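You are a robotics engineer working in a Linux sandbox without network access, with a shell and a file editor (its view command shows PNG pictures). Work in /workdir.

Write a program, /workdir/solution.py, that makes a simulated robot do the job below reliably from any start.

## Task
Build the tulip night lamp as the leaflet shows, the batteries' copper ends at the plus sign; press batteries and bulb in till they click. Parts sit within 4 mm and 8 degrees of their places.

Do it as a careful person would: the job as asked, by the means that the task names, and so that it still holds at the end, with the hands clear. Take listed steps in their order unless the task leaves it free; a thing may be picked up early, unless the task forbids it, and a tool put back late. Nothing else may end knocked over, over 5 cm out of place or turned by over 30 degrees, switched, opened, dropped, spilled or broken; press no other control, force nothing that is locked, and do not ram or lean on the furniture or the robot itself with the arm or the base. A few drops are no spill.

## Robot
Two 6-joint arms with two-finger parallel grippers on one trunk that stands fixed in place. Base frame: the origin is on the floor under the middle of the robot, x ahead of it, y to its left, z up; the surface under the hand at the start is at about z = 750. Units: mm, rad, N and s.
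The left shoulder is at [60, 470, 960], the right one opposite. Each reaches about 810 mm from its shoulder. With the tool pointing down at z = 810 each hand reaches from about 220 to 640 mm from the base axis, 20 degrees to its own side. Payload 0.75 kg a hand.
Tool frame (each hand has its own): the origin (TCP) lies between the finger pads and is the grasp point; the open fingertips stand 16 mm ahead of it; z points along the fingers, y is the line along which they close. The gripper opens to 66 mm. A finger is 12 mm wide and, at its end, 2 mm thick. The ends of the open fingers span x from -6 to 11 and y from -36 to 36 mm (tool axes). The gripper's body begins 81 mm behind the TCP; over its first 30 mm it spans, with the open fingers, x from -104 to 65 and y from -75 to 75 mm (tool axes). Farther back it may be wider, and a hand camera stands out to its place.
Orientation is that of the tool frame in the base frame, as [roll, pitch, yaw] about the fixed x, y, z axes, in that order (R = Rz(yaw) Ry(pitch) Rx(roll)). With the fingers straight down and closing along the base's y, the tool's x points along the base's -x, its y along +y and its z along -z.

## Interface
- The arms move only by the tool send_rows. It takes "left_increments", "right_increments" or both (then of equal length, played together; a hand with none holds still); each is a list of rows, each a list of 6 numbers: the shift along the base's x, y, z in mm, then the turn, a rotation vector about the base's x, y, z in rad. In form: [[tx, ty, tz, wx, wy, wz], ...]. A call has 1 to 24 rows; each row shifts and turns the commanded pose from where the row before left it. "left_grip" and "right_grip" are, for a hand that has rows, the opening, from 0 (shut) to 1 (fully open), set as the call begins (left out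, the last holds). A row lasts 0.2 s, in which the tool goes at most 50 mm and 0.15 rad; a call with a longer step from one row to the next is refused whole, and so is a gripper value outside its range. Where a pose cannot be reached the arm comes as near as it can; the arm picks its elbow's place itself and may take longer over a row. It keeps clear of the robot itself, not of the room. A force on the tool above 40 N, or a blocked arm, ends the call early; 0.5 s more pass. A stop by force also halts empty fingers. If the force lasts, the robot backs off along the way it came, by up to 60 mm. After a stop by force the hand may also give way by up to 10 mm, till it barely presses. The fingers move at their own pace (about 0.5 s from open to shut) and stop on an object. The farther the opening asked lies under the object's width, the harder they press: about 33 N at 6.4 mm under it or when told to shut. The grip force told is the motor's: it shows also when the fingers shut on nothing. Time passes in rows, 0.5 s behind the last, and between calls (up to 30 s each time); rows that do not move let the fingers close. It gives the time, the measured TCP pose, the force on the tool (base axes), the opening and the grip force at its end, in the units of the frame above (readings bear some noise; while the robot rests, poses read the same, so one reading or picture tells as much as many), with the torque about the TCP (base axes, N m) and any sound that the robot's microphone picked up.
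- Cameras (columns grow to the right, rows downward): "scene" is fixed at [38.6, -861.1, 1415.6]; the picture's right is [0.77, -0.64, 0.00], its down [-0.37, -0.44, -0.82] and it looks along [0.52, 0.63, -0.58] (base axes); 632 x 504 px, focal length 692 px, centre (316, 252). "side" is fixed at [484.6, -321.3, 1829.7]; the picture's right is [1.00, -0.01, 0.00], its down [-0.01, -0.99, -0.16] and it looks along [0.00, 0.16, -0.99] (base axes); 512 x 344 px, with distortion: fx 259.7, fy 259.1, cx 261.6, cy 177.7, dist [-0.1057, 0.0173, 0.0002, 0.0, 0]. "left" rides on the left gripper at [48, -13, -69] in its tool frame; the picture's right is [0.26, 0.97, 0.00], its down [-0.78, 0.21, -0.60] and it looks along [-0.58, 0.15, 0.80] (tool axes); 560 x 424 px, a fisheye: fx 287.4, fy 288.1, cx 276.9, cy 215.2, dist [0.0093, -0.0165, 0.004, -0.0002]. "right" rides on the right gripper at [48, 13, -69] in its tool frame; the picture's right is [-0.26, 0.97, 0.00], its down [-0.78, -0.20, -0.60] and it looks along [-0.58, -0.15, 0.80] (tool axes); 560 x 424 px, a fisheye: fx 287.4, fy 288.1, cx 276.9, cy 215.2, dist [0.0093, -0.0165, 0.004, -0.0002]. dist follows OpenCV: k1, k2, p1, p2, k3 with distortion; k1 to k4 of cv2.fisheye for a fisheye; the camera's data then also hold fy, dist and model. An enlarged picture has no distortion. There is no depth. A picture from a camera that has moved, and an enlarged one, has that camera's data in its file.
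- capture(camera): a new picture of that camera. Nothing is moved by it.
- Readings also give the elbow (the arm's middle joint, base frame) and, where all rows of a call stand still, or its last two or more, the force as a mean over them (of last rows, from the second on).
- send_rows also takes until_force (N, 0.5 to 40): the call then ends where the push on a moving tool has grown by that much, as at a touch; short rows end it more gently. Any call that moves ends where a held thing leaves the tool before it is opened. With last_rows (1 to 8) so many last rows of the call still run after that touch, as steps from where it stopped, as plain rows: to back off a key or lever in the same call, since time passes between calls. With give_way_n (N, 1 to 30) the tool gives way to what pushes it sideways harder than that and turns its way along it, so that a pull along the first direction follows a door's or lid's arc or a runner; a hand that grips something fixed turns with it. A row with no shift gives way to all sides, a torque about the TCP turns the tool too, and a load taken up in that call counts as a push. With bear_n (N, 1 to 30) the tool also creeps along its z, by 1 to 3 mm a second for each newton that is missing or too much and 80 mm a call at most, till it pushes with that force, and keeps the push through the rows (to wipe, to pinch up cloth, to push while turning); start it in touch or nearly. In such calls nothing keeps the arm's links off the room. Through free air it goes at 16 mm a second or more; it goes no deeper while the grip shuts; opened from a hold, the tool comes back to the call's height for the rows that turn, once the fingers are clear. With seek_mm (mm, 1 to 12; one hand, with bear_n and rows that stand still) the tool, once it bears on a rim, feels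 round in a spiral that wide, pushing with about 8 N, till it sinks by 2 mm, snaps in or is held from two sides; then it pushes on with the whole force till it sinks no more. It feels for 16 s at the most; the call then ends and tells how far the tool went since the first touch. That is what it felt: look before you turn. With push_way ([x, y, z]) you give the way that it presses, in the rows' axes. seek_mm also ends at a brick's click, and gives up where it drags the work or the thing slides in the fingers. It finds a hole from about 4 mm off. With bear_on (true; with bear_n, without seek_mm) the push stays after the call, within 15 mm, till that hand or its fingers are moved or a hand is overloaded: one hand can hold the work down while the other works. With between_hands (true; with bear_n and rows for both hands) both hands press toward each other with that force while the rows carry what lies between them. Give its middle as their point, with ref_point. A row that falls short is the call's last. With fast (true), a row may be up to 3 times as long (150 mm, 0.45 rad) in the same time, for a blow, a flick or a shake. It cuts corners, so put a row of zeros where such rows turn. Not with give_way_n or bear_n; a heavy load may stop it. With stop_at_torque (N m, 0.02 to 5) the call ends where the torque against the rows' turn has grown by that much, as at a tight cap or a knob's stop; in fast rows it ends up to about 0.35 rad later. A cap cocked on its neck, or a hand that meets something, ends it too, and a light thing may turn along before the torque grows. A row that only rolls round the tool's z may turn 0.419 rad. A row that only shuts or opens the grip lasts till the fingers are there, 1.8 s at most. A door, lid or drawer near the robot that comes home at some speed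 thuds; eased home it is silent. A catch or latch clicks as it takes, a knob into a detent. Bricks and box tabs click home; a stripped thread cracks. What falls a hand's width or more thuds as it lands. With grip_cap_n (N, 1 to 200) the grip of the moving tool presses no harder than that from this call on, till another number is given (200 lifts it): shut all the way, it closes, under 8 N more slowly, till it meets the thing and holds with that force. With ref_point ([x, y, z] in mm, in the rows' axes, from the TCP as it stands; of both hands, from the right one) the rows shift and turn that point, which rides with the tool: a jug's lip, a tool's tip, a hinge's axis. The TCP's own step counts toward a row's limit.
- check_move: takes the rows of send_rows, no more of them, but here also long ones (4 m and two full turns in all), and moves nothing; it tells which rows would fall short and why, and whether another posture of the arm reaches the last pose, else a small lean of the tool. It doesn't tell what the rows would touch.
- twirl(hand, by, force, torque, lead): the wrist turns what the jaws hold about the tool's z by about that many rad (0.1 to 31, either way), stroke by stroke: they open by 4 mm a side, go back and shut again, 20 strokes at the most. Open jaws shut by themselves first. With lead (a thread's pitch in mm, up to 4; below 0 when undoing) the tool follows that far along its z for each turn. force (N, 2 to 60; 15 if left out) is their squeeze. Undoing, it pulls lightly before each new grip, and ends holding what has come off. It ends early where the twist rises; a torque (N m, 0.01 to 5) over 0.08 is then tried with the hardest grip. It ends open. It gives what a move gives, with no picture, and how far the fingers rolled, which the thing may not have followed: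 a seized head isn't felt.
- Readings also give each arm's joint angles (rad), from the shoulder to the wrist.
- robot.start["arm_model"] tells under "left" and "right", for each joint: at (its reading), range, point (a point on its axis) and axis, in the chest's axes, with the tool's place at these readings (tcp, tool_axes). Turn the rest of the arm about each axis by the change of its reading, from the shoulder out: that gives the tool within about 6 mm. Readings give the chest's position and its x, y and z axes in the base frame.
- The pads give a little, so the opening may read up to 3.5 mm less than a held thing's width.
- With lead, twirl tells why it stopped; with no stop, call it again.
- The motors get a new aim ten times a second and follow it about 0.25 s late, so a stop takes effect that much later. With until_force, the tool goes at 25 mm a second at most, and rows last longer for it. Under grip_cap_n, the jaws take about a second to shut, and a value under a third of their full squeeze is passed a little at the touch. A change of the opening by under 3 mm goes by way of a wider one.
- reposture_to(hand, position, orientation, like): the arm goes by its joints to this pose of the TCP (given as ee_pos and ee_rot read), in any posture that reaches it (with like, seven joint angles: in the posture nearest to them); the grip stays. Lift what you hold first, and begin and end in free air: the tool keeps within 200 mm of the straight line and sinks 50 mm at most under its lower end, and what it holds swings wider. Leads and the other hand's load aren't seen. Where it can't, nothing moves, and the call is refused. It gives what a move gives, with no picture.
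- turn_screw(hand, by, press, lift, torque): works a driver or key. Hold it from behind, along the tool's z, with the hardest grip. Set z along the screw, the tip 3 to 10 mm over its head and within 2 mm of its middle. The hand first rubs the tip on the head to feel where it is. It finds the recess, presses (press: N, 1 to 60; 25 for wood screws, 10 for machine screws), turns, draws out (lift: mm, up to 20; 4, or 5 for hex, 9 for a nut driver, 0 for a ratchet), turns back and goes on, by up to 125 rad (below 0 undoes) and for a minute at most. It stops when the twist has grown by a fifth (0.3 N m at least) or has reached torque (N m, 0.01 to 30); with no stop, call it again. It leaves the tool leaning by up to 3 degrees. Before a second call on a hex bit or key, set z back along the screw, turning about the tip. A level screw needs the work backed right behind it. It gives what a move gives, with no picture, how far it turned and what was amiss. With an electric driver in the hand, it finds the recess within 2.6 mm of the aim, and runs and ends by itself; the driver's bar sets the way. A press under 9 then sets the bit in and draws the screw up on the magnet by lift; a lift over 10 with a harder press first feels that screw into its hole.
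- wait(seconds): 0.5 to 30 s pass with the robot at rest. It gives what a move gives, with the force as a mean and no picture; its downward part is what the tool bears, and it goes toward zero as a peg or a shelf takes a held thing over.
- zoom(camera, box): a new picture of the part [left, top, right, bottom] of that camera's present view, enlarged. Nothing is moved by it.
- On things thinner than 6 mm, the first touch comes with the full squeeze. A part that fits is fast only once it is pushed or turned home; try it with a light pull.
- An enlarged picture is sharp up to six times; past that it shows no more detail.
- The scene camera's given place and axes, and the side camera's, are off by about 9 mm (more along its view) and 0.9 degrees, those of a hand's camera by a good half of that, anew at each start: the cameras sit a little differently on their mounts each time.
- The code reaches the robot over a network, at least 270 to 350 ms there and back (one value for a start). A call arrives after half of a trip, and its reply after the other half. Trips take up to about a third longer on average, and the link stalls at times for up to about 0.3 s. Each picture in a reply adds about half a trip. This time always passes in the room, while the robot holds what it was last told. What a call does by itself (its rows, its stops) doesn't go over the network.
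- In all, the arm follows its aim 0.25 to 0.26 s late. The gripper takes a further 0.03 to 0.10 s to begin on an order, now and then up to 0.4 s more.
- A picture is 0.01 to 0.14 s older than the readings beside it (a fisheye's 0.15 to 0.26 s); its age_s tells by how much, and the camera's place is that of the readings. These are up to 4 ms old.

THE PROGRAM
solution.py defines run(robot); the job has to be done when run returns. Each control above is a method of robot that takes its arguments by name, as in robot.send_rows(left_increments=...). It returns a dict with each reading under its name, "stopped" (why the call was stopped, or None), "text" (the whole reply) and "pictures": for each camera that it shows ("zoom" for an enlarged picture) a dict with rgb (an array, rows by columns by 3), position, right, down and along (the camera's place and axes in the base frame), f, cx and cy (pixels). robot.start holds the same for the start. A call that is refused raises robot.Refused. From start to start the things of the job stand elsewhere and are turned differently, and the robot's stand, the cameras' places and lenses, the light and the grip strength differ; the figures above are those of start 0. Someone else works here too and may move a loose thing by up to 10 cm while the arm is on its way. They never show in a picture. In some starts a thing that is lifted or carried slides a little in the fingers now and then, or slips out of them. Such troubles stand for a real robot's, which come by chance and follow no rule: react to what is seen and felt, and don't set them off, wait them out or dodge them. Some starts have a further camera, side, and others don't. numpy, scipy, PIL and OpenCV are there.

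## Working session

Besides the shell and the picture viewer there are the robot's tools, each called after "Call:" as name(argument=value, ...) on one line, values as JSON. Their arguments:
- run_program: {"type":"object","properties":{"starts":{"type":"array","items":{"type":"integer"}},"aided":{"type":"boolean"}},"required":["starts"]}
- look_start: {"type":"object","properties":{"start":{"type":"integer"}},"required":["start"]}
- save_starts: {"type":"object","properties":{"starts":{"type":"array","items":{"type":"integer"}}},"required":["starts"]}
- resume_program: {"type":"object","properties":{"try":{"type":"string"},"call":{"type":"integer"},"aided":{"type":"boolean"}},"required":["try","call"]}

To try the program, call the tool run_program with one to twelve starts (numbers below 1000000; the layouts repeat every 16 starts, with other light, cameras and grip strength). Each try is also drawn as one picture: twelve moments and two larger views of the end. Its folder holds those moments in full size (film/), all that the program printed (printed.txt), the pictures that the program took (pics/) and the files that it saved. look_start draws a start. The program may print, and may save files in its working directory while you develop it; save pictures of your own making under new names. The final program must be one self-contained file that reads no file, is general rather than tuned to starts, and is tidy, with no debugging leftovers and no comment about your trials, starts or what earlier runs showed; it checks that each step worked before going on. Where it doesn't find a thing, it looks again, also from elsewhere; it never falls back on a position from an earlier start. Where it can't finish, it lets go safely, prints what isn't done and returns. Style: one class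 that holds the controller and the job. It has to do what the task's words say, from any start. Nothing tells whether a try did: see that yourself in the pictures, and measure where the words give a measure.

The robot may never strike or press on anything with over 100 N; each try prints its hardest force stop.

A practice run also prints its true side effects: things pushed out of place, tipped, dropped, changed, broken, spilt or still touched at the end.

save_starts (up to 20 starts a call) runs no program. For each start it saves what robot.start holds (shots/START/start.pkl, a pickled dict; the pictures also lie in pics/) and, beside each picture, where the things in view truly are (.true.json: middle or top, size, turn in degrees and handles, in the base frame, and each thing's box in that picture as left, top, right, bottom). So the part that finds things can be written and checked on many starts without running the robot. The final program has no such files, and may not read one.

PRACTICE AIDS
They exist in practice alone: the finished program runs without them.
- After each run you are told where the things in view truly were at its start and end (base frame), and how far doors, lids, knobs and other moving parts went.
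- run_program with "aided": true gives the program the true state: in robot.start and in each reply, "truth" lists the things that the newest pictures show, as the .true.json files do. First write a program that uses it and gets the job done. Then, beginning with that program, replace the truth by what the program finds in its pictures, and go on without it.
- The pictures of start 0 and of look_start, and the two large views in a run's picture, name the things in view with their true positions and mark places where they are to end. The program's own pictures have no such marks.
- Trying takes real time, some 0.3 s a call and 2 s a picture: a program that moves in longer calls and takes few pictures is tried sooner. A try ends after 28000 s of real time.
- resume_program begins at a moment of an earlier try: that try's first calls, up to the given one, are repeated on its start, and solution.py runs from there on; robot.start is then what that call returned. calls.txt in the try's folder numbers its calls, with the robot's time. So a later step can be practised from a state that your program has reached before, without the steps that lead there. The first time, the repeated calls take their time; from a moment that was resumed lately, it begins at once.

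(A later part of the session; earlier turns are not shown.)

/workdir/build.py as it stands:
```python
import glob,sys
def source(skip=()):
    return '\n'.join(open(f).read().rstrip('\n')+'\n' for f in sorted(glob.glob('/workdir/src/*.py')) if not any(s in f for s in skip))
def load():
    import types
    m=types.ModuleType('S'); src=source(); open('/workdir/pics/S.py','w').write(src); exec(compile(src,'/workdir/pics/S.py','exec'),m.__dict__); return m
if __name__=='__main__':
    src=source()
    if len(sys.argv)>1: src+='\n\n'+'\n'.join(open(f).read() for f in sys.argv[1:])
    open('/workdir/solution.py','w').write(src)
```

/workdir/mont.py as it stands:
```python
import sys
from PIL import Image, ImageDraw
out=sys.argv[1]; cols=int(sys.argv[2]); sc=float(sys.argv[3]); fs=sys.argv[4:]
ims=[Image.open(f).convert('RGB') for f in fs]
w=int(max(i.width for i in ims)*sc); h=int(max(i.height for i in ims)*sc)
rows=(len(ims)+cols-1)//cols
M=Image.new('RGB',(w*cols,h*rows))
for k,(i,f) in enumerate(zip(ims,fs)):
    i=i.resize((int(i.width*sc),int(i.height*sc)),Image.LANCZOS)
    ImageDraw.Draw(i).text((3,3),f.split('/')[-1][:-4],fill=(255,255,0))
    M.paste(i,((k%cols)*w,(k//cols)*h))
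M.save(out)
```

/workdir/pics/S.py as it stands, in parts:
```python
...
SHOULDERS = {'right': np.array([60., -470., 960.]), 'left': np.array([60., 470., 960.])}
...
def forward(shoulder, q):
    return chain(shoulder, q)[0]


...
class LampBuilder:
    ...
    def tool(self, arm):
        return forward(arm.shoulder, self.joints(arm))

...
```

View /workdir/pics/m.png

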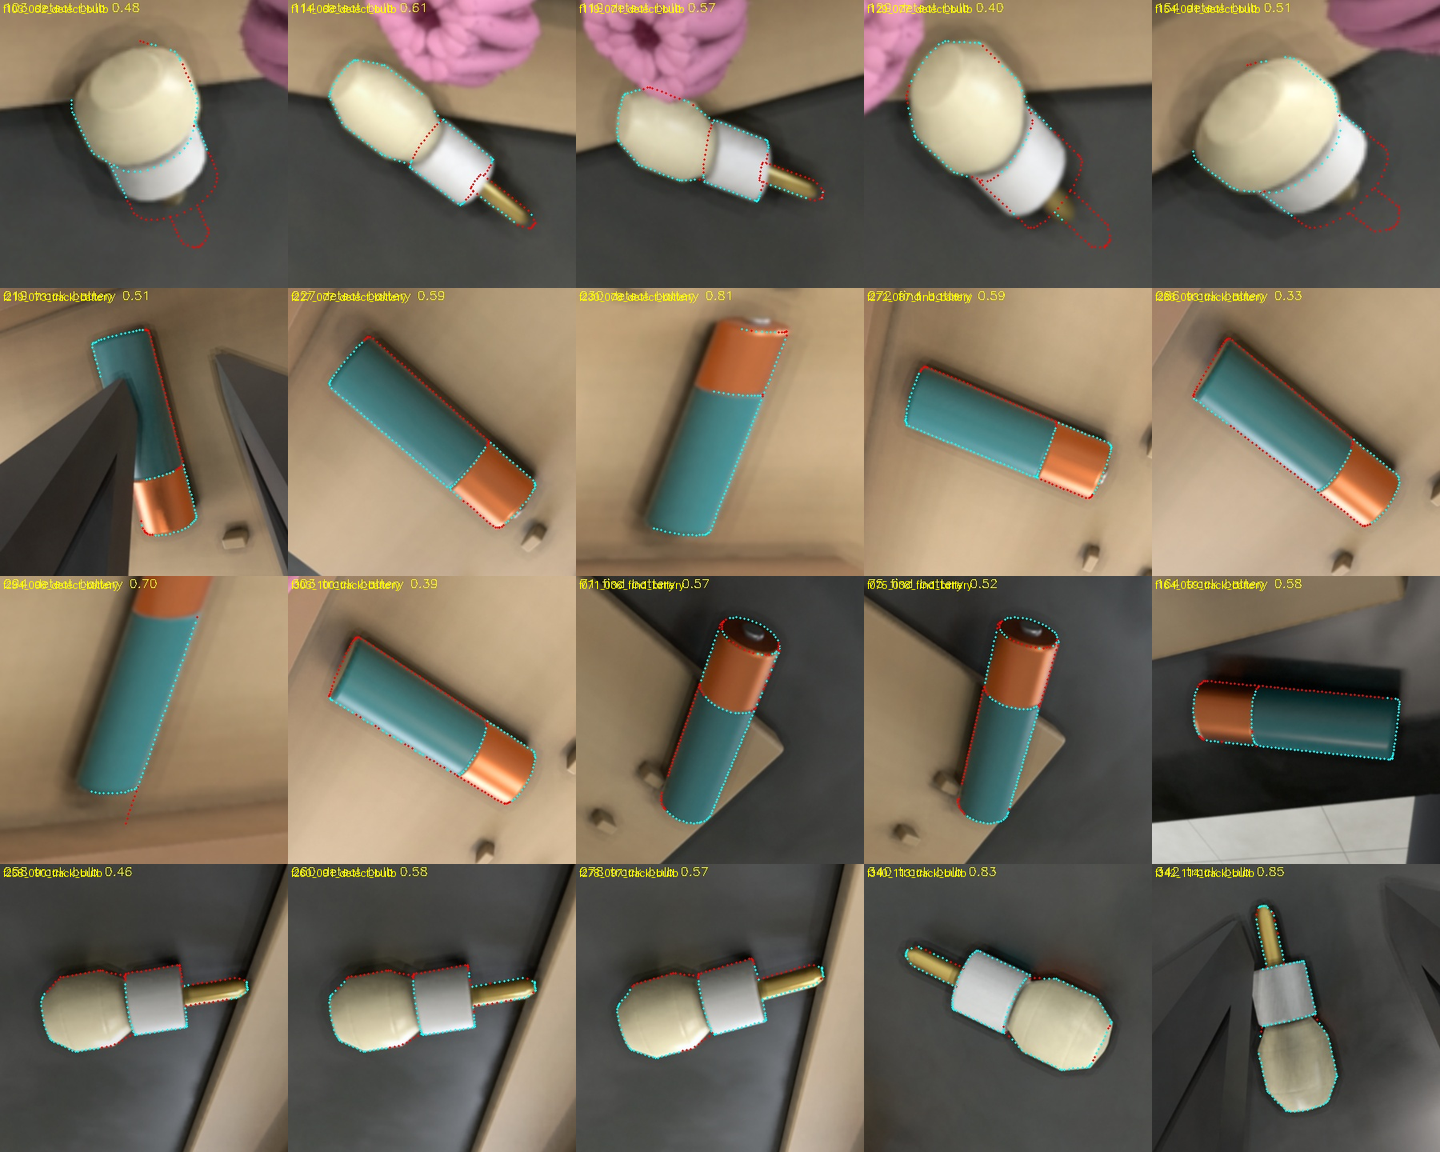

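```bash
cd /workdir && awk '/^\[(11[3-9]|1[2-4][0-9]|41[0-9]) /' runs/021_start16/log.txt | cut -c1-150; echo; awk '/^\[(23[1-7]|24[2-9]|25[0-3]|34[0-9]|35[0-9]) /' runs/021_start24/log.txt | cut -c1-150
```

```text
[113 306s] fit find battery 0.06 moved [-21.9  16.8   2.1   0.    0.3   0.3] vs [-24.7  54.    7.4]
[115 306s] fit detect battery 0.72 moved [-18.    0.1  -0.3  -3.1  -0.2 178. ] vs [-0.3  0.7 -5.2]
[117 315s] fit find battery 0.80 moved [-4.  -0.   5.5  0.1  2.5 -0.3] vs [-4.3  0.7  0.2]
[120 327s] fit track battery 0.79 moved [-1.1 -1.1  0.8 -4.3  0.3 -0.4] vs [-5.3 -0.4  1. ]
[120 327s] plan battery [385.  -38.4 766. ] left cost 12.0 via [386.5   0.  765. ] lean -75 gap 53
[121 336s]     mv l [  6.3 -15.  -31.9   1.3   2.7 107.9] -> [379.4 -42.3 821. ] F [ 0.7 -2.7  2. ] gap 52.7
[122 337s]     mv l [  6.3 -15.  -31.9   1.3   2.7 107.9] -> [381.7 -39.3 807.9] F [ 1.7 -2.9  2.6] gap 52.7
[123 337s] fit track battery 0.72 moved [ 0.7  0.8 -0.2 -3.6  0.3  0.1] vs [-4.6  0.4  0.8]
[124 342s]     mv l [  0.6   0.7  -6.4 -12.3   1.4  -0.1] -> [382.3 -39.1 793.5] F [ 1.  -2.8  1.2] gap 52.7
[125 343s]     mv l [ 3.2  2.7 -1.5  0.   0.   0. ] -> [385.5 -36.3 791.3] F [ 2.7 -3.7  1.2] gap 52.7
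[126 344s]     mv l [-0.  -0.1 -6.6  0.   0.   0. ] -> [386.  -37.  789.3] F [0.6 0.4 2.6] gap 52.7
[127 347s]     mv l [ 4.1 -6.1 64.  -1.8 -1.2 -0. ] -> [386.3 -35.7 819.7] F [ 0.   0.  -3.6] gap 52.7
[127 347s] picked False
[129 352s] fit find battery 0.77 moved [ 0.2 -0.2 -0.1 -0.1  0.1  0.1] vs [-4.4  0.1  0.7]
[132 362s] fit track battery 0.66 moved [-1.   1.  -0.  -0.  -0.   0.3] vs [-5.4  1.2  0.7]
[132 362s] plan battery [384.9 -36.8 765.7] right cost 11.7 via [ 357.9 -135.   757. ] lean 90 gap 53
[133 372s]     mv l [-84.7 465.1 249.4  -6.7  25.  -35.6] -> [ 286.5  419.8 1089.8] F [ 5.1 -2.5  2.6] gap 66.0
[134 378s]     mv r [  98.8  397.  -276.8    4.     2.9  138.3] -> [389.8 -37.6 853.1] F [-6.2 -7.1  1. ] gap 52.7
[135 380s]     mv r [  98.8  397.  -276.8    4.     2.9  138.3] -> [384.8 -37.4 795. ] F [1.4 1.6 2.6] gap 52.7
[136 380s] fit track battery 0.70 moved [ 1.1 -0.3 -1.1 -0.1  0.   0.3] vs [-4.3  0.9 -0.4]
[137 384s]     mv r [ 2.9  0.1  3.9  2.3 -2.6 -0.2] -> [386.9 -37.2 796.7] F [1.  2.1 1.1] gap 52.7
[138 385s]     mv r [-2.1  1.6 -4.9  0.   0.   0. ] -> [386.1 -35.5 793.8] F [1.5 1.1 1.8] gap 52.7
[139 386s]     mv r [-1.9  0.  -4.2  0.   0.   0. ] -> [383.4 -36.2 788.7] F [1.6 0.9 3.7] gap 52.7
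[140 388s]     mv r [ 0.9  0.8 -6.6  0.   0.   0. ] -> [382.6 -37.  781.6] F [-1.3 -2.4  2.6] gap 52.7
[141 389s]     mv r [ 1.5  1.5 -6.   0.   0.   0. ] -> [382.8 -36.5 775.7] F [-5.3 -7.9  4. ] gap 52.8
[142 392s]     mv r [0. 0. 0. 0. 0. 0.] -> [382.9 -34.3 775.2] F [-5.8 -7.7  3.5] gap 13.0
[143 394s]     mv r [ 4.5  6.1 66.3  1.7 -1.3  0. ] -> [385.5 -31.5 815. ] F [-0.9 -0.9 -3.7] gap 13.0
[143 394s] picked True
[144 399s]     mv r [ -24.5 -109.6  -37.    -0.5    1.5 -137.6] -> [ 372.5 -135.9  823.8] F [ 4.8  5.6 -2.1] gap 13.0
[145 401s]     mv r [ -24.5 -109.6  -37.    -0.5    1.5 -137.6] -> [ 367.8 -135.7  807.2] F [1.7 0.6 0.8] gap 13.0
[146 401s] fit held battery 0.74 moved [-1.5 -0.3 -0.5 -0.1  5.5 -1.5] vs [-1.6  0.2 -0.9]
[147 406s]     mv r [ -1.8  -0.7 -14.9   4.6  -5.3   1.4] -> [ 365.3 -135.8  793.6] F [0.5 1.2 2.2] gap 13.0
[148 408s]     mv r [-1.8  0.9 -7.6  0.   0.   0. ] -> [ 363.6 -135.2  785.5] F [1.9 0.5 1.2] gap 13.0
[149 409s]     mv r [-1.   0.4 -4.7  0.   0.   0. ] -> [ 362.8 -134.6  781. ] F [0.3 0.4 1. ] gap 13.0
[410 1020s]     mv r [-0.4  1.2 -4.7  0.   0.   0. ] -> [ 415.4 -135.7  777.4] F [-4.  -4.3  2.3] gap 35.7
[411 1021s]     mv r [-0.4  0.9 -4.9  0.   0.   0. ] -> [ 415.  -134.4  772.2] F [-2.7 -3.2  1.7] gap 35.7
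[412 1023s]     mv r [-0.  -0.4 -4.8  0.   0.   0. ] -> [ 415.5 -133.4  769.6] F [-3.4 -3.9  6.4] gap 35.4
[413 1024s]     mv r [-0.5 -1.  -4.   0.   0.   0. ] -> [ 416.3 -132.3  769.3] F [-6.4 -4.6  8.8] gap 35.2
[414 1025s]     mv r [ 2.   3.5  6.2  0.4 -0.2 -0.1] -> [ 416.8 -131.4  769.5] F [-3.5 -5.4  2.3] gap 35.6
[415 1028s]     mv r [0. 0. 0. 0. 0. 0.] -> [ 417.2 -131.9  769.4] F [0.1 0.1 0.4] gap 59.6
[416 1030s]     mv r [ 2.1  2.3 55.   1.  -0.8 -0.3] -> [ 416.5 -132.9  807.8] F [ 0.4 -1.1 -3. ] gap 59.6
[416 1030s] placed False
[418 1035s] fit find ring 0.00 moved [-18.6  15.7  -3.3  -0.    0.    0. ] vs [-176.5  -52.8   -2.2]

[231 595s] fit track bulb 0.65 moved [ 0.2 -0.8  0.9 -0.3  1.3 -0.1] vs [-1.3  2.2 -1.5]
[231 595s] plan bulb [520.  -31.9 753.4] right cost 30.2 via [ 385.5 -199.5  755.2] lean 110 gap 22
[232 604s]     mv r [  21.3   29.9  -26.    25.6   36.7 -121.4] -> [551.  -31.7 790.7] F [-6.  -6.   2.1] gap 22.4
[233 604s] fit track bulb 0.81 moved [-0.9  0.3  0.   0.  -0.1  0. ] vs [-2.2  2.5 -1.4]
[234 608s]     mv r [ 0.7  2.4 -2.2  1.9 -3.3 -0.7] -> [551.7 -30.2 788.3] F [-7.1 -6.5  1.7] gap 22.4
[235 609s]     mv r [-0.5  2.  -3.4  0.   0.   0. ] -> [551.  -27.8 785. ] F [-5.1 -5.   2.1] gap 22.4
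[236 610s]     mv r [-0.1  0.6 -8.3  0.   0.   0. ] -> [552.7 -26.4 781. ] F [-6.6 -6.2  5.2] gap 22.4
[237 612s]     mv r [ 2.9  2.7 62.5  1.  -1.2  0.1] -> [550.1 -27.4 807.8] F [-0.3 -0.6 -3.2] gap 22.4
[237 612s] picked False
[242 629s] fit track bulb 0.63 moved [ 0.7 -0.7  0.6 -0.2  0.8  0.1] vs [-1.3  2.2 -1.7]
[242 629s] plan bulb [520.1 -31.9 753.1] right cost 31.1 via [ 385.5 -199.5  755.2] lean 110 gap 28
[243 639s]     mv r [  22.2   33.6  -42.    26.2   37.  -127.3] -> [550.3 -41.2 813.8] F [ 8.   4.8 -1.1] gap 28.0
[244 642s]     mv r [  22.2   33.6  -42.    26.2   37.  -127.3] -> [553.2 -30.8 792.9] F [-2.4 -2.8  1.2] gap 28.0
[245 642s] fit track bulb 0.80 moved [-1.4 -0.  -0.5  0.  -0.1 -0. ] vs [-2.7  2.2 -2.1]
[246 645s]     mv r [-1.9  0.9 -5.   1.9 -3.2 -0.9] -> [549.  -32.1 785.8] F [-5.5 -5.9  2. ] gap 28.0
[247 646s]     mv r [ 1.8  3.7 -1.7  0.   0.   0. ] -> [551.9 -26.9 785.6] F [-7.3 -6.2  1.4] gap 28.0
[248 648s]     mv r [-0.6 -3.   2.3  0.1  0.2  0.3] -> [550.3 -31.5 786.1] F [-4.6 -3.3  1.1] gap 28.0
[249 650s]     mv r [ 0.6  3.  -1.7  0.   0.   0. ] -> [552.5 -28.4 786.3] F [-6.2 -7.   1.1] gap 28.0
[250 651s]     mv r [-1.2 -1.4  1.5 -0.1  0.1 -0. ] -> [551.4 -29.9 785.6] F [-1.8 -1.7  0.9] gap 28.0
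[251 652s]     mv r [-0.9  2.5 -3.8  0.   0.   0. ] -> [549.9 -27.5 783.7] F [-6.1 -5.4  2.2] gap 28.0
[252 654s]     mv r [ 0.6  0.  -8.   0.   0.   0. ] -> [551.3 -25.6 781.1] F [-5.7 -5.4  4.7] gap 28.0
[253 656s]     mv r [ 2.9  2.7 62.5  1.  -1.2  0.1] -> [549.5 -24.7 808.7] F [-1.5  0.2 -3.1] gap 28.0
[253 656s] picked False
[340 889s] fit track bulb 0.83 moved [ 0.1 -0.2  3.4 -2.9  0.8  0.6] vs [-0.6  1.3  0. ]
[340 889s] plan bulb [ 384.5 -198.   755.3] right cost 0.8 final lean 55 gap 28
[341 895s]     mv r [ 20.6 -18.8 -50.6 -40.   23.8  49.3] -> [ 368.  -185.8  778.8] F [-2.8 -5.4  2.3] gap 27.8
[342 895s] fit track bulb 0.85 moved [ 0.4  0.4  3.4  1.1 -1.6 -0.1] vs [0.1 1.1 3.5]
[343 900s]     mv r [  5.6 -21.  -17.4  -6.   -2.8  -0.5] -> [ 374.1 -206.9  764.3] F [-7.2 -8.2 11.8] gap 27.0
[344 904s]     mv r [-0.5  0.3 -3.  -0.   0.3  0.2] -> [ 376.3 -207.7  764.3] F [-6.5 -8.7 11.9] gap 27.1
[345 908s]     mv r [-2.7  1.  -3.  -0.1  0.1  0.1] -> [ 374.5 -206.2  764.1] F [-7.7 -9.6 17.7] gap 26.4
[346 912s]     mv r [-0.8 -0.5 -2.8  0.   0.7  0.1] -> [ 374.3 -207.   764.3] F [ -9.6 -10.4  22.3] gap 26.1
[347 916s]     mv r [-0.7  0.4 -3.   0.1 -0.2  0. ] -> [ 374.7 -204.3  764. ] F [-10.4 -11.2  24.8] gap 26.0
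[348 920s]     mv r [-1.1 -2.3 -2.7 -0.4  0.4  0.2] -> [ 371.7 -205.3  764. ] F [-13.7 -12.1  28.4] gap 25.3
[349 924s]     mv r [ 2.  -1.4 -2.7 -0.1  0.3  0. ] -> [ 375.1 -204.7  764.4] F [-13.6 -11.1  31.3] gap 25.4
[350 928s]   ! right stopped in row 14 (right hand): the force on the tool passed its limit at 40 N (the readin None F [0.2 2.7 4.3]
[350 928s]     mv r [-1.5 -2.  -3.  -0.2 -0.1 -0.1] -> [ 372.6 -205.   764.8] F [0.2 2.7 4.3] gap 27.6
[351 930s]     mv r [-1.  -0.5 44.7  0.2 -0.  -0.1] -> [ 370.8 -205.4  800. ] F [ 3.   4.3 -4.6] gap 28.1
[351 930s] picked False
[351 930s] end cpu 278.015207082
```

```bash
cd /workdir && grep -v ' mv ' runs/021_start30/log.txt | awk '/Traceback/{exit} 1' | tail -n 42 | cut -c1-140; echo; grep -v ' mv ' runs/021_start26/log.txt | awk '/Traceback/{exit} 1' | tail -n 24 | cut -c1-140;  awk '/^\[(36[5-9]|37[0-2]|47[9]|48[0-6]) /' runs/021_start26/log.txt | cut -c1-150; awk '/^\[(36[4-9]|37[0-7]|38[3-9]) /' runs/021_start19/log.txt | cut -c1-150
```

```text
[303 743s] plan tulip [386.4 114.9 756.6] right cost 0.9 final lean 35 gap 36
[307 757s] fit track tulip 0.89 moved [-0.3  0.4  0.7  0.  -0.   0. ] vs [-3.7  1.  -0.3]
[312 769s] picked False
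[314 772s] fit find tulip 0.89 moved [-1.5 -1.4  1.1  0.   0.1  0. ] vs [-5.1 -0.4  0.8]
[316 778s] fit track tulip 0.88 moved [ 0.5  0.5 -0.7  0.1 -0.1 -0. ] vs [-4.7 -0.   0.2]
[316 778s] plan tulip [385.1 114.4 757.8] right cost 1.3 final lean 45 gap 36
[318 786s] fit track tulip 0.89 moved [ 0.3 -0.4  0.1 -0.  -0.  -0. ] vs [-4.4 -0.4  0.3]
[326 802s] picked True
[329 812s] fit track deck 0.77 moved [-0.2 -0.4  0.5  0.1 -0.1 -0. ] vs [-4.1 -0.   2. ]
[329 812s] fit held tulip 0.92 moved [ 2.   2.7 -1.   1.5 -1.1 -0.3] vs [-4.5 -0.5 -0.8]
[333 819s] fit track deck 0.73 moved [ 0.1 -0.5  0.7  0.2  0.1 -0.1] vs [-4.  -0.6  2.7]
[333 819s] fit held tulip 0.92 moved [-0.1  0.2 -0.1 -0.1 -0.2 -0.2] vs [-4.7 -0.8 -0.7]
[347 850s] fit track deck 0.56 moved [ 0.2 -0.5  0.2  0.   0.   0.2] vs [-3.9 -1.   2.8]
[347 850s] fit held tulip 0.91 moved [ 0.1 -0.1  0.3 -0.2 -0.3  0. ] vs [-4.9 -0.  -0.9]
[361 893s] fit track deck 0.40 moved [ 0.2 -0.1  0.1  0.  -0.1  0.1] vs [-3.7 -1.1  2.8]
[366 910s] fit find lamp 0.51 moved [ 0.9  8.3 -0.2 -3.   0.1  6.3] vs [-4.1  8.6  1.9]
[368 910s] fit detect lamp 0.16 moved [ 23.  -23.3   4.3   1.4   2.8  -0. ] vs [   1.6 -210.8    4.8]
[370 917s] fit find lamp 0.60 moved [ 1.1  2.6 -3.4 -7.5  0.7 -5.9] vs [-3.4  4.3 -1.4]
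[372 917s] fit detect lamp 0.12 moved [ 13.  -24.5  14.8   0.8   1.   -0. ] vs [  -9.1 -237.2   15.3]
[375 923s] fit detect lamp 0.19 moved [14.6 14.6  1.4 -1.   1.  -0. ] vs [ -45.  -159.1    1.9]
[376 923s] fit detect lamp 0.26 moved [ 39.6 -10.5   2.1   2.3   0.9  -0. ] vs [-20.    9.6   2.5]
[379 928s] fit detect lamp 0.19 moved [11.6 13.  -4.2  0.8  1.3  0.1] vs [ -40.4 -176.1   -3.7]
[380 928s] fit detect lamp 0.38 moved [ 41.6 -34.1   6.6  -1.7  -4.5  -3.5] vs [-12.5   2.8   7.1]
[385 937s] fit detect lamp 0.01 moved [-34.4  26.  -24.3   0.2  -0.1  -0. ] vs [115.5 143.8 -23.8]
[388 941s] fit detect lamp 0.04 moved [-11.7 -14.2 -22.3  -0.6   0.3  -0. ] vs [-71.6  12.3 -21.8]
[393 950s] fit detect lamp 0.19 moved [-22.2 -14.4  28.   -0.3   1.6  -0. ] vs [ -74.1 -202.3   28.4]
[394 950s] fit detect lamp 0.30 moved [41.5 -8.5 -1.1  1.5 -1.1  0. ] vs [-19.   12.9  -0.6]
[397 955s] fit detect lamp 0.29 moved [ 1.1 -0.8 -8.9 -0.5  1.  -0. ] vs [ -36.  -167.    -8.4]
[400 959s] fit detect lamp 0.21 moved [-20.8  31.8  -3.4  -1.2   1.2   0. ] vs [ -50.4 -114.8   -2.9]
[403 964s] fit detect lamp 0.27 moved [-23.    4.5 -41.4  -2.4   0.7   0. ] vs [  -7.7 -137.   -40.9]
[408 973s] fit detect lamp 0.07 moved [ -8.2 -25.5   5.3  -0.3  -0.3   0. ] vs [141.7  87.8   5.8]
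[410 980s] fit find lamp 0.53 moved [-6.4  6.6  5.7 -4.5  4.3 -2.4] vs [-9.6  7.3  7.7]
[412 980s] fit detect lamp 0.38 moved [ 36.2 -26.2   9.3  -0.3  -2.1   0. ] vs [ -62.1 -165.4    9.8]
[413 980s] fit detect lamp 0.12 moved [-30.4  -8.7 -12.8   0.7   0.1   0. ] vs [ 29.7   1.8 -12.3]
[416 988s] fit detect lamp 0.25 moved [-0.9 26.1  3.9 -0.5  0.5  0. ] vs [ -60.8 -173.6    4.4]
[417 988s] fit detect lamp 0.03 moved [-19.   -0.9 -30.4  -0.1   0.1  -0. ] vs [-78.9  16.7 -29.9]
[420 993s] fit detect lamp 0.19 moved [-0.9 14.5 12.   0.3  1.9  0. ] vs [ -52.6 -166.8   12.5]
[421 993s] fit detect lamp 0.31 moved [ 38.9 -31.3  10.5   0.5  -3.9  -2.1] vs [-15.1   4.8  11. ]
[426 1002s] fit detect lamp 0.03 moved [-28.7  25.5 -26.1   0.2   0.5  -0. ] vs [121.5 149.6 -25.6]
[429 1006s] fit detect lamp 0.06 moved [-15.7  -7.7  20.4   0.    0.8   0. ] vs [-82.9 -36.5  20.9]
[432 1011s] fit detect lamp 0.36 moved [16.8 -9.2 38.2 -0.2  4.1  0. ] vs [-26.6  37.7  38.7]
[433 1011s] fit detect lamp 0.02 moved [-19.  -26.  -16.5  -1.2  -0.4  -0. ] vs [130.9  96.2 -16. ]

[564 1414s] fit track ring 0.67 moved [-0.8 -0.2  0.5  0.2  0.5 -0. ] vs [-1.8  4.2  0.5]
[564 1414s] plan ring [426.8 -36.9 757.3] right cost 4.6 final lean 15 gap 49
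[567 1423s] fit track ring 0.81 moved [-0.2  0.1 -0.  -0.1 -0.  -0. ] vs [-1.9  4.3  0.5]
[575 1439s] picked True
[578 1448s] fit track dome 0.90 moved [-0.3  0.5 -0.2  0.  -0.   0. ] vs [-1.7  4.2 -0.4]
[578 1448s] fit held ring 0.00 moved [ 0. -0. -0.  0.  0. -0.] vs [ 157.8 -181.1  219.1]
[580 1457s] fit track dome 0.95 moved [-0.2 -0.2  0.2  0.1  0.1 -0. ] vs [-1.7  3.7 -0.2]
[580 1457s] fit held ring 0.00 moved [ 0. -0. -0. -0. -0.  0.] vs [ 151.4 -189.9  209.7]
[582 1464s] fit track dome 0.93 moved [ 0.3  0.4  0.1  0.  -0.1  0. ] vs [-1.5  4.1 -0.1]
[582 1464s] fit held ring 0.00 moved [ 0. -0. -0.  0.  0.  0.] vs [ 151.9 -189.9  210.9]
[584 1471s] fit track dome 0.94 moved [-0.  -0.   0.2  0.  -0.   0. ] vs [-1.6  4.   0.1]
[584 1471s] fit held ring 0.00 moved [ 0. -0. -0. -0.  0.  0.] vs [ 151.3 -190.5  212.5]
[598 1503s] placed False
[600 1508s] fit find ring 0.00 moved [-18.6  15.9   1.4   0.   -0.   -0. ] vs [ -70.4 -120.1   -4.3]
[603 1514s] fit find ring 0.00 moved [-18.5  15.7  -3.5   0.   -0.   -0. ] vs [ -70.3 -120.3   -9.2]
[607 1518s] fit detect ring 0.86 moved [   0.1  -17.4    0.8    0.7    0.  -175. ] vs [-0.9  5.  -1.9]
[609 1528s] fit find ring 0.77 moved [-1.2 -0.8  2.4 -0.4 -0.  -0. ] vs [-2.1  4.3  0.5]
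[611 1534s] fit track ring 0.53 moved [-0.8 -0.1 -0.1  0.3  0.5  0.3] vs [-2.8  4.2  0.4]
[613 1534s] fit detect ring 0.77 moved [  -0.1  -22.5    1.6   -0.3    0.5 -174.7] vs [-3.6  4.3 -1.1]
[615 1544s] fit find ring 0.67 moved [ 1.6  0.1  1.3 -0.4 -0.2 -0. ] vs [-2.   4.5  0.2]
[618 1556s] fit track ring 0.76 moved [ 0.5  0.2  0.3 -0.  -0.1 -0.2] vs [-1.5  4.7  0.5]
[618 1556s] plan ring [427.  -36.4 757.3] right cost 5.2 final lean -30 gap 49
[622 1571s] fit track ring 0.75 moved [ 0.1 -0.7  0.4 -0.2  0.   0. ] vs [-1.4  4.1  0.9]
[635 1605s] picked False
[365 902s] fit track ring 0.81 moved [ 2.4 -3.5  3.1  0.2  0.1 -0.2] vs [-0.2  0.7  3.1]
[366 906s]     mv l [ 4.4 -1.5  4.9  0.5  1.1  0.8] -> [372.1 134.1 797.3] F [ 0.5 -0.6  3. ] gap 49.0
[367 907s]     mv l [ 1.   2.1 -5.7  0.   0.   0. ] -> [372.4 136.7 791.7] F [ 0.6 -1.2  2.5] gap 49.0
[368 909s]     mv l [ 1.1  0.3 -9.8  0.   0.   0. ] -> [373.3 137.7 781.8] F [ 0.1 -1.3  1.8] gap 49.0
[369 910s]     mv l [ 0.3 -0.7 -9.7  0.   0.   0. ] -> [372.6 138.4 771. ] F [-0.2  1.2  3.8] gap 49.0
[370 912s]     mv l [0. 0. 0. 0. 0. 0.] -> [372.5 138.3 770.4] F [-1.1  0.4  1.1] gap 35.8
[371 914s]     mv l [ 3.9 -6.9 61.5 -1.7 -0.9  0.1] -> [373.3 137.7 811. ] F [-0.3  0.4 -3.7] gap 35.8
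[371 914s] picked True
[372 920s]     mv l [  40.6 -135.   -11.9  -13.1    0.8 -126.9] -> [416.7  -7.3 832.7] F [-5.4  7.3 -0.1] gap 35.8
[479 1199s] fit track ring 0.94 moved [ 0.   2.2  0.6 -0.2 -0.2 -0. ] vs [0.1 3.1 3.9]
[480 1203s]     mv l [ 0.1  3.9 -5.9 -1.5 -0.7  0.6] -> [367.3 144.7 798.1] F [ 1.3 -0.8  1.9] gap 39.1
[481 1204s]     mv l [ 1.8  1.8 -8.7  0.   0.   0. ] -> [368.9 147.2 789.3] F [0.8 0.  1.7] gap 39.1
[482 1206s]     mv l [ 0.4 -0.3 -8.8  0.   0.   0. ] -> [369.  146.9 780.5] F [-1.3 -0.3  2.7] gap 39.1
[483 1207s]     mv l [ 0.3  0.  -8.9  0.   0.   0. ] -> [368.9 147.2 771. ] F [-0.4  0.1  2.4] gap 39.1
[484 1210s]     mv l [0. 0. 0. 0. 0. 0.] -> [368.6 148.5 769.2] F [-4.6  4.3  3.2] gap 26.3
[485 1212s]     mv l [ 6.5 -4.6 61.5 -1.1 -1.7  0.1] -> [370.8 147.9 810.4] F [ 0.   0.1 -3.7] gap 26.2
[485 1212s] picked True
[486 1218s]     mv l [  41.7 -149.8  -13.3   -6.5   -4.6  111.4] -> [413.8 -12.4 830.7] F [-5.9  8.3  1.6] gap 26.2
[364 905s] fit track dome 0.95 moved [-0.5  0.2  0.2  0.1  0.   0. ] vs [1.9 1.4 0.3]
[364 905s] fit held ring 0.86 moved [-0.1 -0.2  0.1 -0.2  0.4  0.1] vs [0.4 1.  2. ]
[365 908s]     mv r [ 0.1  0.7 -8.8  0.   0.   0. ] -> [ 309.1 -201.7  975.3] F [-0.1  0.2  3.1] gap 25.8
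[366 909s]     mv r [ 0.5  0.2 -5.1  0.   0.   0. ] -> [ 309.5 -201.1  970.5] F [1.1 0.6 3.4] gap 25.8
[367 910s]     mv r [ 0.1 -0.4 -5.1  0.   0.   0. ] -> [ 309.4 -201.6  965.6] F [0.7 0.7 3.4] gap 25.8
[368 912s]     mv r [ 0.3  0.  -5.2  0.   0.   0. ] -> [ 310.6 -200.7  961.2] F [-1.   0.5  4.5] gap 26.4
[369 913s]     mv r [-1.  -0.9 -5.4  0.   0.   0. ] -> [ 309.7 -202.1  955.1] F [-0.3  1.4  3.5] gap 26.0
[370 914s]     mv r [-0.1  0.6 -5.1  0.   0.   0. ] -> [ 309.8 -202.8  949.1] F [0.5 0.  3.8] gap 26.0
[371 916s]     mv r [-0.2  1.  -4.2  0.   0.   0. ] -> [ 310.9 -201.6  947.6] F [-0.5 -1.7  8.8] gap 26.0
[372 917s]     mv r [-0.7  0.  -2.7  0.   0.   0. ] -> [ 311.4 -200.7  947.8] F [-1.4 -1.6 12.9] gap 26.0
[372 917s] sunk 0.93
[373 918s]     mv r [ 3.3  0.5  5.2  0.5 -0.8 -0.2] -> [ 312.3 -200.3  948.3] F [-3.  -2.3 10.8] gap 26.0
[374 918s] fit track dome 0.86 moved [ 1.4  0.2  1.1 -0.3  0.3 -0. ] vs [0.8 1.  0.4]
[374 918s] fit held ring 0.64 moved [-0.6 -0.8  2.  -2.8  2.7  0.2] vs [1.  0.8 1.8]
[374 918s] seated True 2.45 2.67 False
[375 925s]     mv r [0. 0. 0. 0. 0. 0.] -> [ 312.4 -199.5  949.1] F [0.2 1.3 2.7] gap 38.4
[376 927s]     mv r [ 0.8  2.  53.4  1.4 -0.8  0. ] -> [ 311.  -200.3  984.3] F [ 0.1  0.8 -4.8] gap 38.8
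[376 927s] placed True
[377 927s] fit track dome 0.87 moved [-2.1 -0.7 -1.3  0.2 -0.2  0. ] vs [1.5 1.  0.1]
[377 927s] fit track ring 0.81 moved [-3.8 -1.9  0.1 -0.6  0.  12.1] vs [1.1 0.7 2.7]
[377 927s] checked True 2.06 12.14
[383 947s] fit track ring 0.89 moved [-0.   0.2  0.3 -0.4  0.1 -0.1] vs [1.4 0.9 1.8]
[384 950s]     mv r [ 1.   0.2 -5.3 -2.9 -3.7  1.1] -> [ 314.9 -199.8  971.6] F [0.4 0.  2.9] gap 39.0
[385 952s]     mv r [-1.1  1.3 -4.2  0.   0.   0. ] -> [ 313.7 -198.7  966.9] F [1.2 1.1 2.5] gap 39.0
[386 953s]     mv r [-0.4  0.7 -9.2  0.   0.   0. ] -> [ 313.4 -197.7  957.9] F [1.  0.6 3.4] gap 39.0
[387 955s]     mv r [-0.2 -0.3 -9.3  0.   0.   0. ] -> [ 313.4 -198.1  949.3] F [0.4 1.4 3.3] gap 39.0
[388 956s]   ! right stopped in row 3 (right hand): the held thing left the tool; the commanded pose is now the None F [-0.4 -1.2  0.4]
[388 956s]     mv r [0. 0. 0. 0. 0. 0.] -> [ 313.2 -198.3  948.9] F [-0.4 -1.2  0.4] gap 36.3
[389 958s]     mv r [0. 0. 0. 0. 0. 0.] -> [ 313.2 -198.3  948.9] F [0.5 0.3 0.7] gap 39.4
```

```bash
cd /workdir && awk '/^\[(30[7-9]|31[0-2]|33[3-9]|34[0-7]) /' runs/021_start30/log.txt | cut -c1-150; awk '/^\[(35[1-7]) /' runs/021_start17/log.txt | cut -c1-150; cat > _a.py <<'E'
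from dev import *
V=pickle.load(open('runs/021_start24/views.pkl','rb'))
for r in V[-3:]:
    T=[T for k,T in r['things'] if k=='bulb'][0]; tool=forward(SHOULDERS[r['hand']]+r['error'][12:],r['q']+r['error'][:6])
    print(r['n']); print(T[:3]); print(tool[:3]); print([t for t in r['truth'] if 'bulb' in t['name']])
E
python3 _a.py; python3 mont.py pics/m.png 4 1 runs/021_start30/f333*deck* runs/021_start30/f347*deck* runs/021_start30/f361*deck* runs/021_start30/f366*lamp* runs/021_start30/f370*lamp* runs/021_start30/f380*lamp* runs/021_start19/f374*ring* runs/021_start19/f377*ring*
```

```text
[307 757s] fit track tulip 0.89 moved [-0.3  0.4  0.7  0.  -0.   0. ] vs [-3.7  1.  -0.3]
[308 761s]     mv r [-0.9 -0.3 14.2  1.3 -1.6 -2.7] -> [393.5 110.9 875.7] F [3.5 4.9 0.3] gap 35.8
[309 764s]     mv r [-1.1  1.6 13.8  1.1  0.5 -0.3] -> [392.5 113.3 890.9] F [2.8 4.6 1. ] gap 35.8
[310 765s]     mv r [-1.  -0.6 -8.6  0.   0.   0. ] -> [390.6 111.9 880.7] F [3.2 5.3 1.9] gap 35.8
[311 767s]     mv r [ 0.7  1.  -8.4  0.   0.   0. ] -> [391.6 113.5 880.7] F [2.5 1.8 1.4] gap 35.8
[312 769s]     mv r [ 2.6  2.4 67.6  1.7 -1.5  0.1] -> [393.6 114.1 917.9] F [ 0.3 -0.2 -3. ] gap 35.8
[312 769s] picked False
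[333 819s] fit track deck 0.73 moved [ 0.1 -0.5  0.7  0.2  0.1 -0.1] vs [-4.  -0.6  2.7]
[333 819s] fit held tulip 0.92 moved [-0.1  0.2 -0.1 -0.1 -0.2 -0.2] vs [-4.7 -0.8 -0.7]
[334 822s]     mv r [-2.8  0.4 -4.7 -1.2 -0.5  2. ] -> [465.1 -75.7 912.2] F [1.  0.7 2.9] gap 14.4
[335 825s]     mv r [ 1.7  0.1  0.7 -0.2 -0.1 -0.1] -> [467.7 -74.6 912.2] F [ 1.4 -0.1  2.6] gap 14.4
[336 827s]     mv r [-1.  -1.1  0.8 -0.1  0.   0.1] -> [468.9 -77.5 912.2] F [1.  0.3 1.9] gap 14.1
[337 829s]     mv r [-2.2  1.8  0.7  0.2 -0.1  0.2] -> [465.4 -74.3 915.1] F [ 0.3 -0.3  2.1] gap 14.1
[338 832s]     mv r [ 1.3 -1.3 -2.1 -0.2 -0.1 -0.1] -> [465.9 -75.9 914.3] F [ 1.7 -0.2  2.5] gap 14.1
[339 834s]     mv r [ 0.8  0.3 -1.4 -0.   0.3 -0.2] -> [468.4 -75.8 913.3] F [ 0.7 -0.1  2.7] gap 14.1
[340 836s]     mv r [-1.6  0.1 -0.4  0.2 -0.1  0. ] -> [465.1 -75.5 911.5] F [0.8 0.  1.3] gap 14.1
[341 838s]     mv r [ 1.7 -0.1  1.4 -0.   0.1  0. ] -> [465.7 -76.1 914.3] F [ 1.4 -0.5  2.5] gap 14.1
[342 841s]     mv r [ 1.   0.4 -1.4  0.3  0.   0.3] -> [467.6 -74.6 910.2] F [-1.  -1.4  1.8] gap 14.1
[343 843s]     mv r [-0.8 -1.1  2.8  0.1 -0.4 -0.1] -> [467.3 -77.1 915.3] F [ 0.8 -0.7  2.5] gap 14.1
[344 845s]     mv r [-0.6  1.5 -2.4 -0.2  0.3  0.1] -> [467.1 -76.6 912.9] F [0.3 0.2 2.6] gap 14.1
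[345 848s]     mv r [-0.4  1.   0.   0.1 -0.1 -0.2] -> [466.8 -74.1 910.6] F [ 0.3 -0.2  1.8] gap 14.1
[346 850s]     mv r [ 1.1 -2.7  7.3 -0.2  0.2 -0. ] -> [469.  -78.3 919.2] F [1.5 0.2 1.4] gap 14.1
[347 850s] fit track deck 0.56 moved [ 0.2 -0.5  0.2  0.   0.   0.2] vs [-3.9 -1.   2.8]
[347 850s] fit held tulip 0.91 moved [ 0.1 -0.1  0.3 -0.2 -0.3  0. ] vs [-4.9 -0.  -0.9]
[351 878s] fit track tulip 0.88 moved [ 1.1 -0.4  1.   0.1  0.1 -0. ] vs [ 2.7 -4.  -1.5]
[352 883s]     mv r [-4.3 -3.  11.8  1.3 -0.4 -2.1] -> [384.3  59.4 884.1] F [1.9 3.  1.9] gap 36.0
[353 884s]     mv r [-1.6  1.1 -3.7  0.   0.   0. ] -> [381.9  60.3 881.1] F [1.8 2.7 3.3] gap 36.0
[354 885s]     mv r [ 0.8  0.2 -8.9  0.   0.   0. ] -> [382.6  62.  875.9] F [1.  2.  2.8] gap 36.0
[355 887s]     mv r [ 0.1 -1.5 -7.2  0.   0.   0. ] -> [381.3  60.3 868.3] F [0.9 1.9 2. ] gap 36.0
[356 888s]     mv r [ 1.5  0.2 -7.   0.   0.   0. ] -> [381.5  60.8 862.7] F [-0.6  0.6  2.1] gap 36.0
[357 890s]     mv r [ 2.3  3.6 65.1  1.9 -1.1 -0. ] -> [382.5  60.8 894.5] F [ 0.  -1.  -3.9] gap 36.0
[357 890s] picked False
338
[[  -0.07   -0.86   -0.5   384.39]
 [   0.03   -0.5     0.86 -199.1 ]
 [  -0.99    0.04    0.06  754.35]]
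[[   0.73   -0.62   -0.28  386.93]
 [  -0.62   -0.78    0.09 -187.7 ]
 [  -0.28    0.11   -0.96  836.6 ]]
[{'name': 'plug-in bulb', 'centre': [374.0, -180.0, 757.0], 'size': [16.0, 16.0, 46.0], 'yaw': -151.0, 'tilt': 85, 'foot_top_z': [746.0, 768.0]}]
340
[[  -0.09   -0.86   -0.48  384.4 ]
 [   0.08   -0.49    0.85 -197.79]
 [  -0.97    0.03    0.11  751.94]]
[[  -0.48   -0.82    0.3   349.3 ]
 [  -0.88    0.46   -0.14 -167.92]
 [  -0.02   -0.33   -0.94  815.96]]
[{'name': 'plug-in bulb', 'centre': [374.0, -180.0, 757.0], 'size': [16.0, 16.0, 46.0], 'yaw': -151.0, 'tilt': 85, 'foot_top_z': [746.0, 768.0]}]
342
[[  -0.1    -0.82   -0.48  384.48]
 [   0.02   -0.48    0.83 -197.98]
 [  -0.92    0.06    0.07  755.31]]
[[   0.46   -0.87    0.2   367.96]
 [  -0.72   -0.49   -0.5  -185.8 ]
 [   0.53    0.08   -0.85  778.84]]
[{'name': 'plug-in bulb', 'centre': [374.0, -180.0, 757.0], 'size': [16.0, 16.0, 46.0], 'yaw': -151.0, 'tilt': 85, 'foot_top_z': [746.0, 768.0]}]
```

View /workdir/pics/m.png

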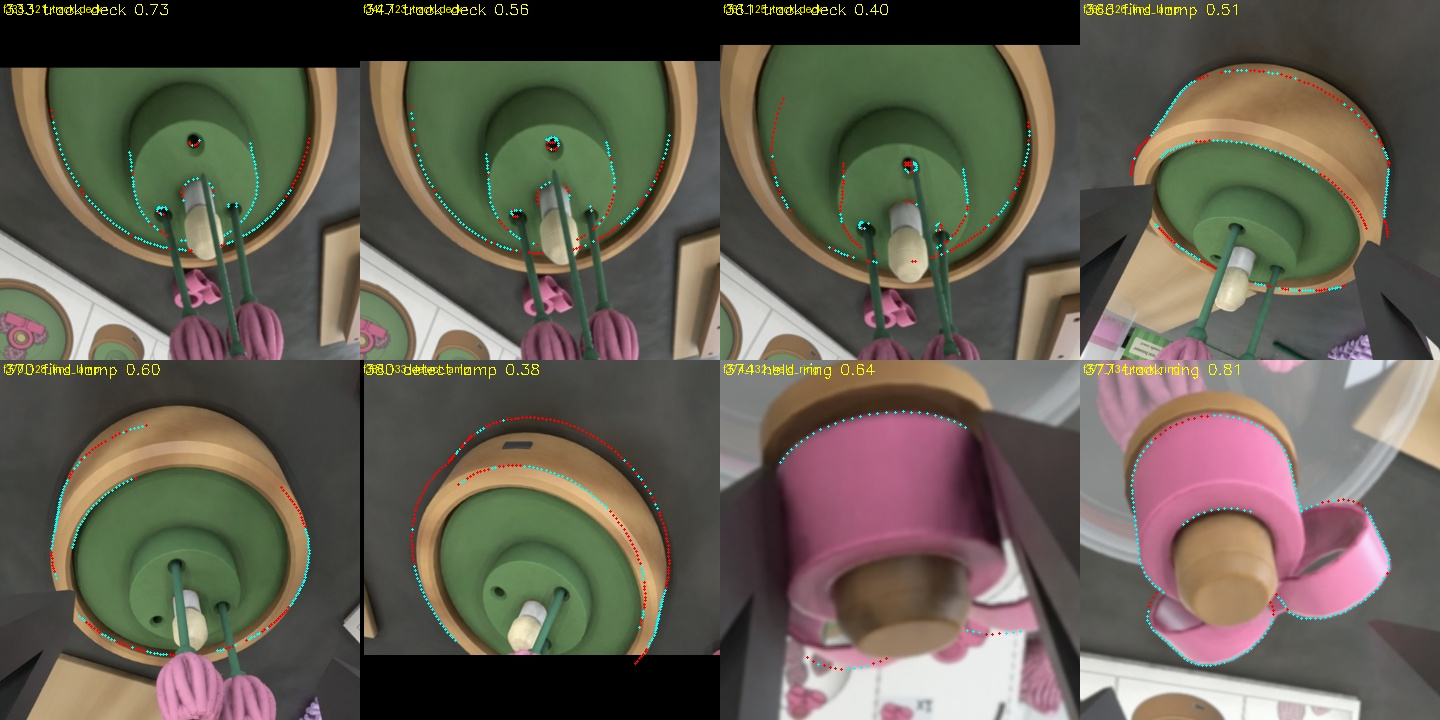

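```bash
cd /workdir && cat > _a.py <<'E'
import pickle,glob,json,numpy as np
np.set_printoptions(precision=0,suppress=True,legacy='1.25')
for s in range(16):
    T={}
    for f in glob.glob(f'shots/{s}/pics/*.true.json'):
        d=json.load(open(f)); d=d if isinstance(d,list) else d.get('things',d)
        for t in d: T[(t['name'],tuple(t['centre']))]=t
    print(s,' '.join('%s%s/%s/%s'%(n.split()[-1][:4] if 'dome board' not in n else 'db',np.array(c).astype(int),int(t['yaw']),t.get('tilt')) for (n,c),t in sorted(T.items()) if n.split()[-1] in('battery','bulb','ring','foot') or n=='tulip board'))
for f in sorted(glob.glob('runs/021*/views.pkl')):
    V=pickle.load(open(f,'rb')); 
    bad=[(r['n'],k) for r in V for k,T in r['things'] if abs(np.linalg.det(T[:3,:3])-1)>.005]
    print(f,bad[:1],V[-1]['n'])
E
python3 _a.py
```

```text
0 ring[578 -63 757]/49/0 bulb[ 341 -239  757]/136/85 batt[376 168 757]/165/0 batt[ 416 -211  757]/26/0 boar[434  30 764]/-85/0 foot[ 574 -199  771]/-176/0
1 ring[330 -39 757]/-3/0 bulb[392 315 757]/-56/85 batt[228  53 757]/73/141 batt[255 229 765]/-150/0 boar[335 140 764]/-90/0 foot[492 -62 771]/180/0
2 ring[ 356 -162  757]/1/0 bulb[ 589 -319  757]/134/85 batt[411 173 762]/-102/13 batt[412 242 757]/-13/0 boar[423  40 764]/-87/0 foot[ 489 -175  771]/-88/0
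3 ring[504 -23 757]/175/0 bulb[297  10 765]/-7/85 batt[390 197 757]/118/75 batt[ 444 -209  757]/63/0 boar[317  46 764]/-94/0 foot[ 314 -198  771]/130/0
4 ring[ 480 -158  757]/-94/0 bulb[286 154 765]/4/85 batt[271 212 765]/58/0 batt[418  81 762]/-11/13 boar[318  95 764]/-87/0 foot[ 292 -141  771]/-162/0
5 ring[ 286 -292  757]/-31/0 bulb[276 160 765]/87/85 batt[ 251 -169  757]/-81/0 batt[412  69 762]/10/13 boar[311  70 764]/-83/0 foot[ 482 -217  771]/79/0
6 ring[ 417 -152  757]/142/0 bulb[399  13 765]/-12/85 batt[423 227 757]/-47/0 batt[582 -17 757]/-71/0 boar[403  19 764]/-86/0 foot[ 566 -191  771]/-90/0
7 ring[ 344 -136  757]/0/0 bulb[ 355 -227  761]/13/63 batt[281  -6 765]/-91/0 batt[384 307 757]/-145/0 boar[297  41 764]/-91/0 foot[ 495 -137  771]/-180/0
8 ring[357 113 765]/124/0 bulb[543 -28 757]/106/85 batt[ 372 -189  757]/108/0 batt[455 173 757]/180/0 boar[435  40 764]/-90/0 foot[ 512 -204  771]/125/0
9 ring[421 -58 757]/166/0 bulb[467   1 757]/75/85 batt[254 -50 757]/38/0 batt[266 207 765]/31/0 boar[326  96 764]/-91/0 foot[ 295 -169  771]/-87/0
10 ring[374 137 757]/67/0 bulb[ 433 -252  757]/0/85 batt[ 389 -199  757]/72/0 batt[557  21 757]/-94/98 boar[435 -10 764]/-90/0 foot[ 585 -230  771]/-99/0
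11 ring[ 452 -308  757]/-95/0 bulb[ 480 -156  757]/36/85 batt[ 464 -219  757]/-159/0 batt[513 -89 757]/59/0 boar[337 -28 764]/-88/0 foot[ 332 -251  771]/-3/0
12 ring[ 335 -176  757]/162/0 bulb[ 333 -243  757]/68/85 batt[ 291 -343  757]/-133/0 batt[307 -61 765]/-164/151 boar[319   1 764]/-80/0 foot[ 478 -242  771]/-43/0
13 ring[254 -22 757]/13/0 bulb[397 122 761]/-49/63 batt[286 211 765]/-163/0 batt[356 -15 757]/-37/176 boar[303 160 764]/-87/0 foot[ 438 -123  771]/-96/0
14 ring[554  61 757]/-84/0 bulb[ 373 -193  765]/55/83 batt[ 323 -123  757]/-134/0 batt[393 323 762]/56/14 boar[362 194 764]/-98/0 foot[484 -58 771]/-87/0
15 ring[ 519 -101  757]/-39/0 bulb[416 251 757]/-67/85 batt[445 246 757]/-138/69 batt[522  60 757]/67/0 boar[385  90 764]/-90/0 foot[ 344 -154  771]/89/0
runs/021_start16/views.pkl [] 468
runs/021_start17/views.pkl [(413, 'lamp')] 651
runs/021_start19/views.pkl [(343, 'lamp')] 482
runs/021_start20/views.pkl [(432, 'lamp')] 477
runs/021_start21/views.pkl [(360, 'lamp')] 463
runs/021_start22/views.pkl [(423, 'lamp')] 517
runs/021_start24/views.pkl [(326, 'bulb')] 342
runs/021_start25/views.pkl [(358, 'lamp')] 391
runs/021_start26/views.pkl [(353, 'lamp')] 622
runs/021_start29/views.pkl [] 177
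runs/021_start30/views.pkl [(301, 'lamp')] 435
runs/021_start31/views.pkl [] 317
```

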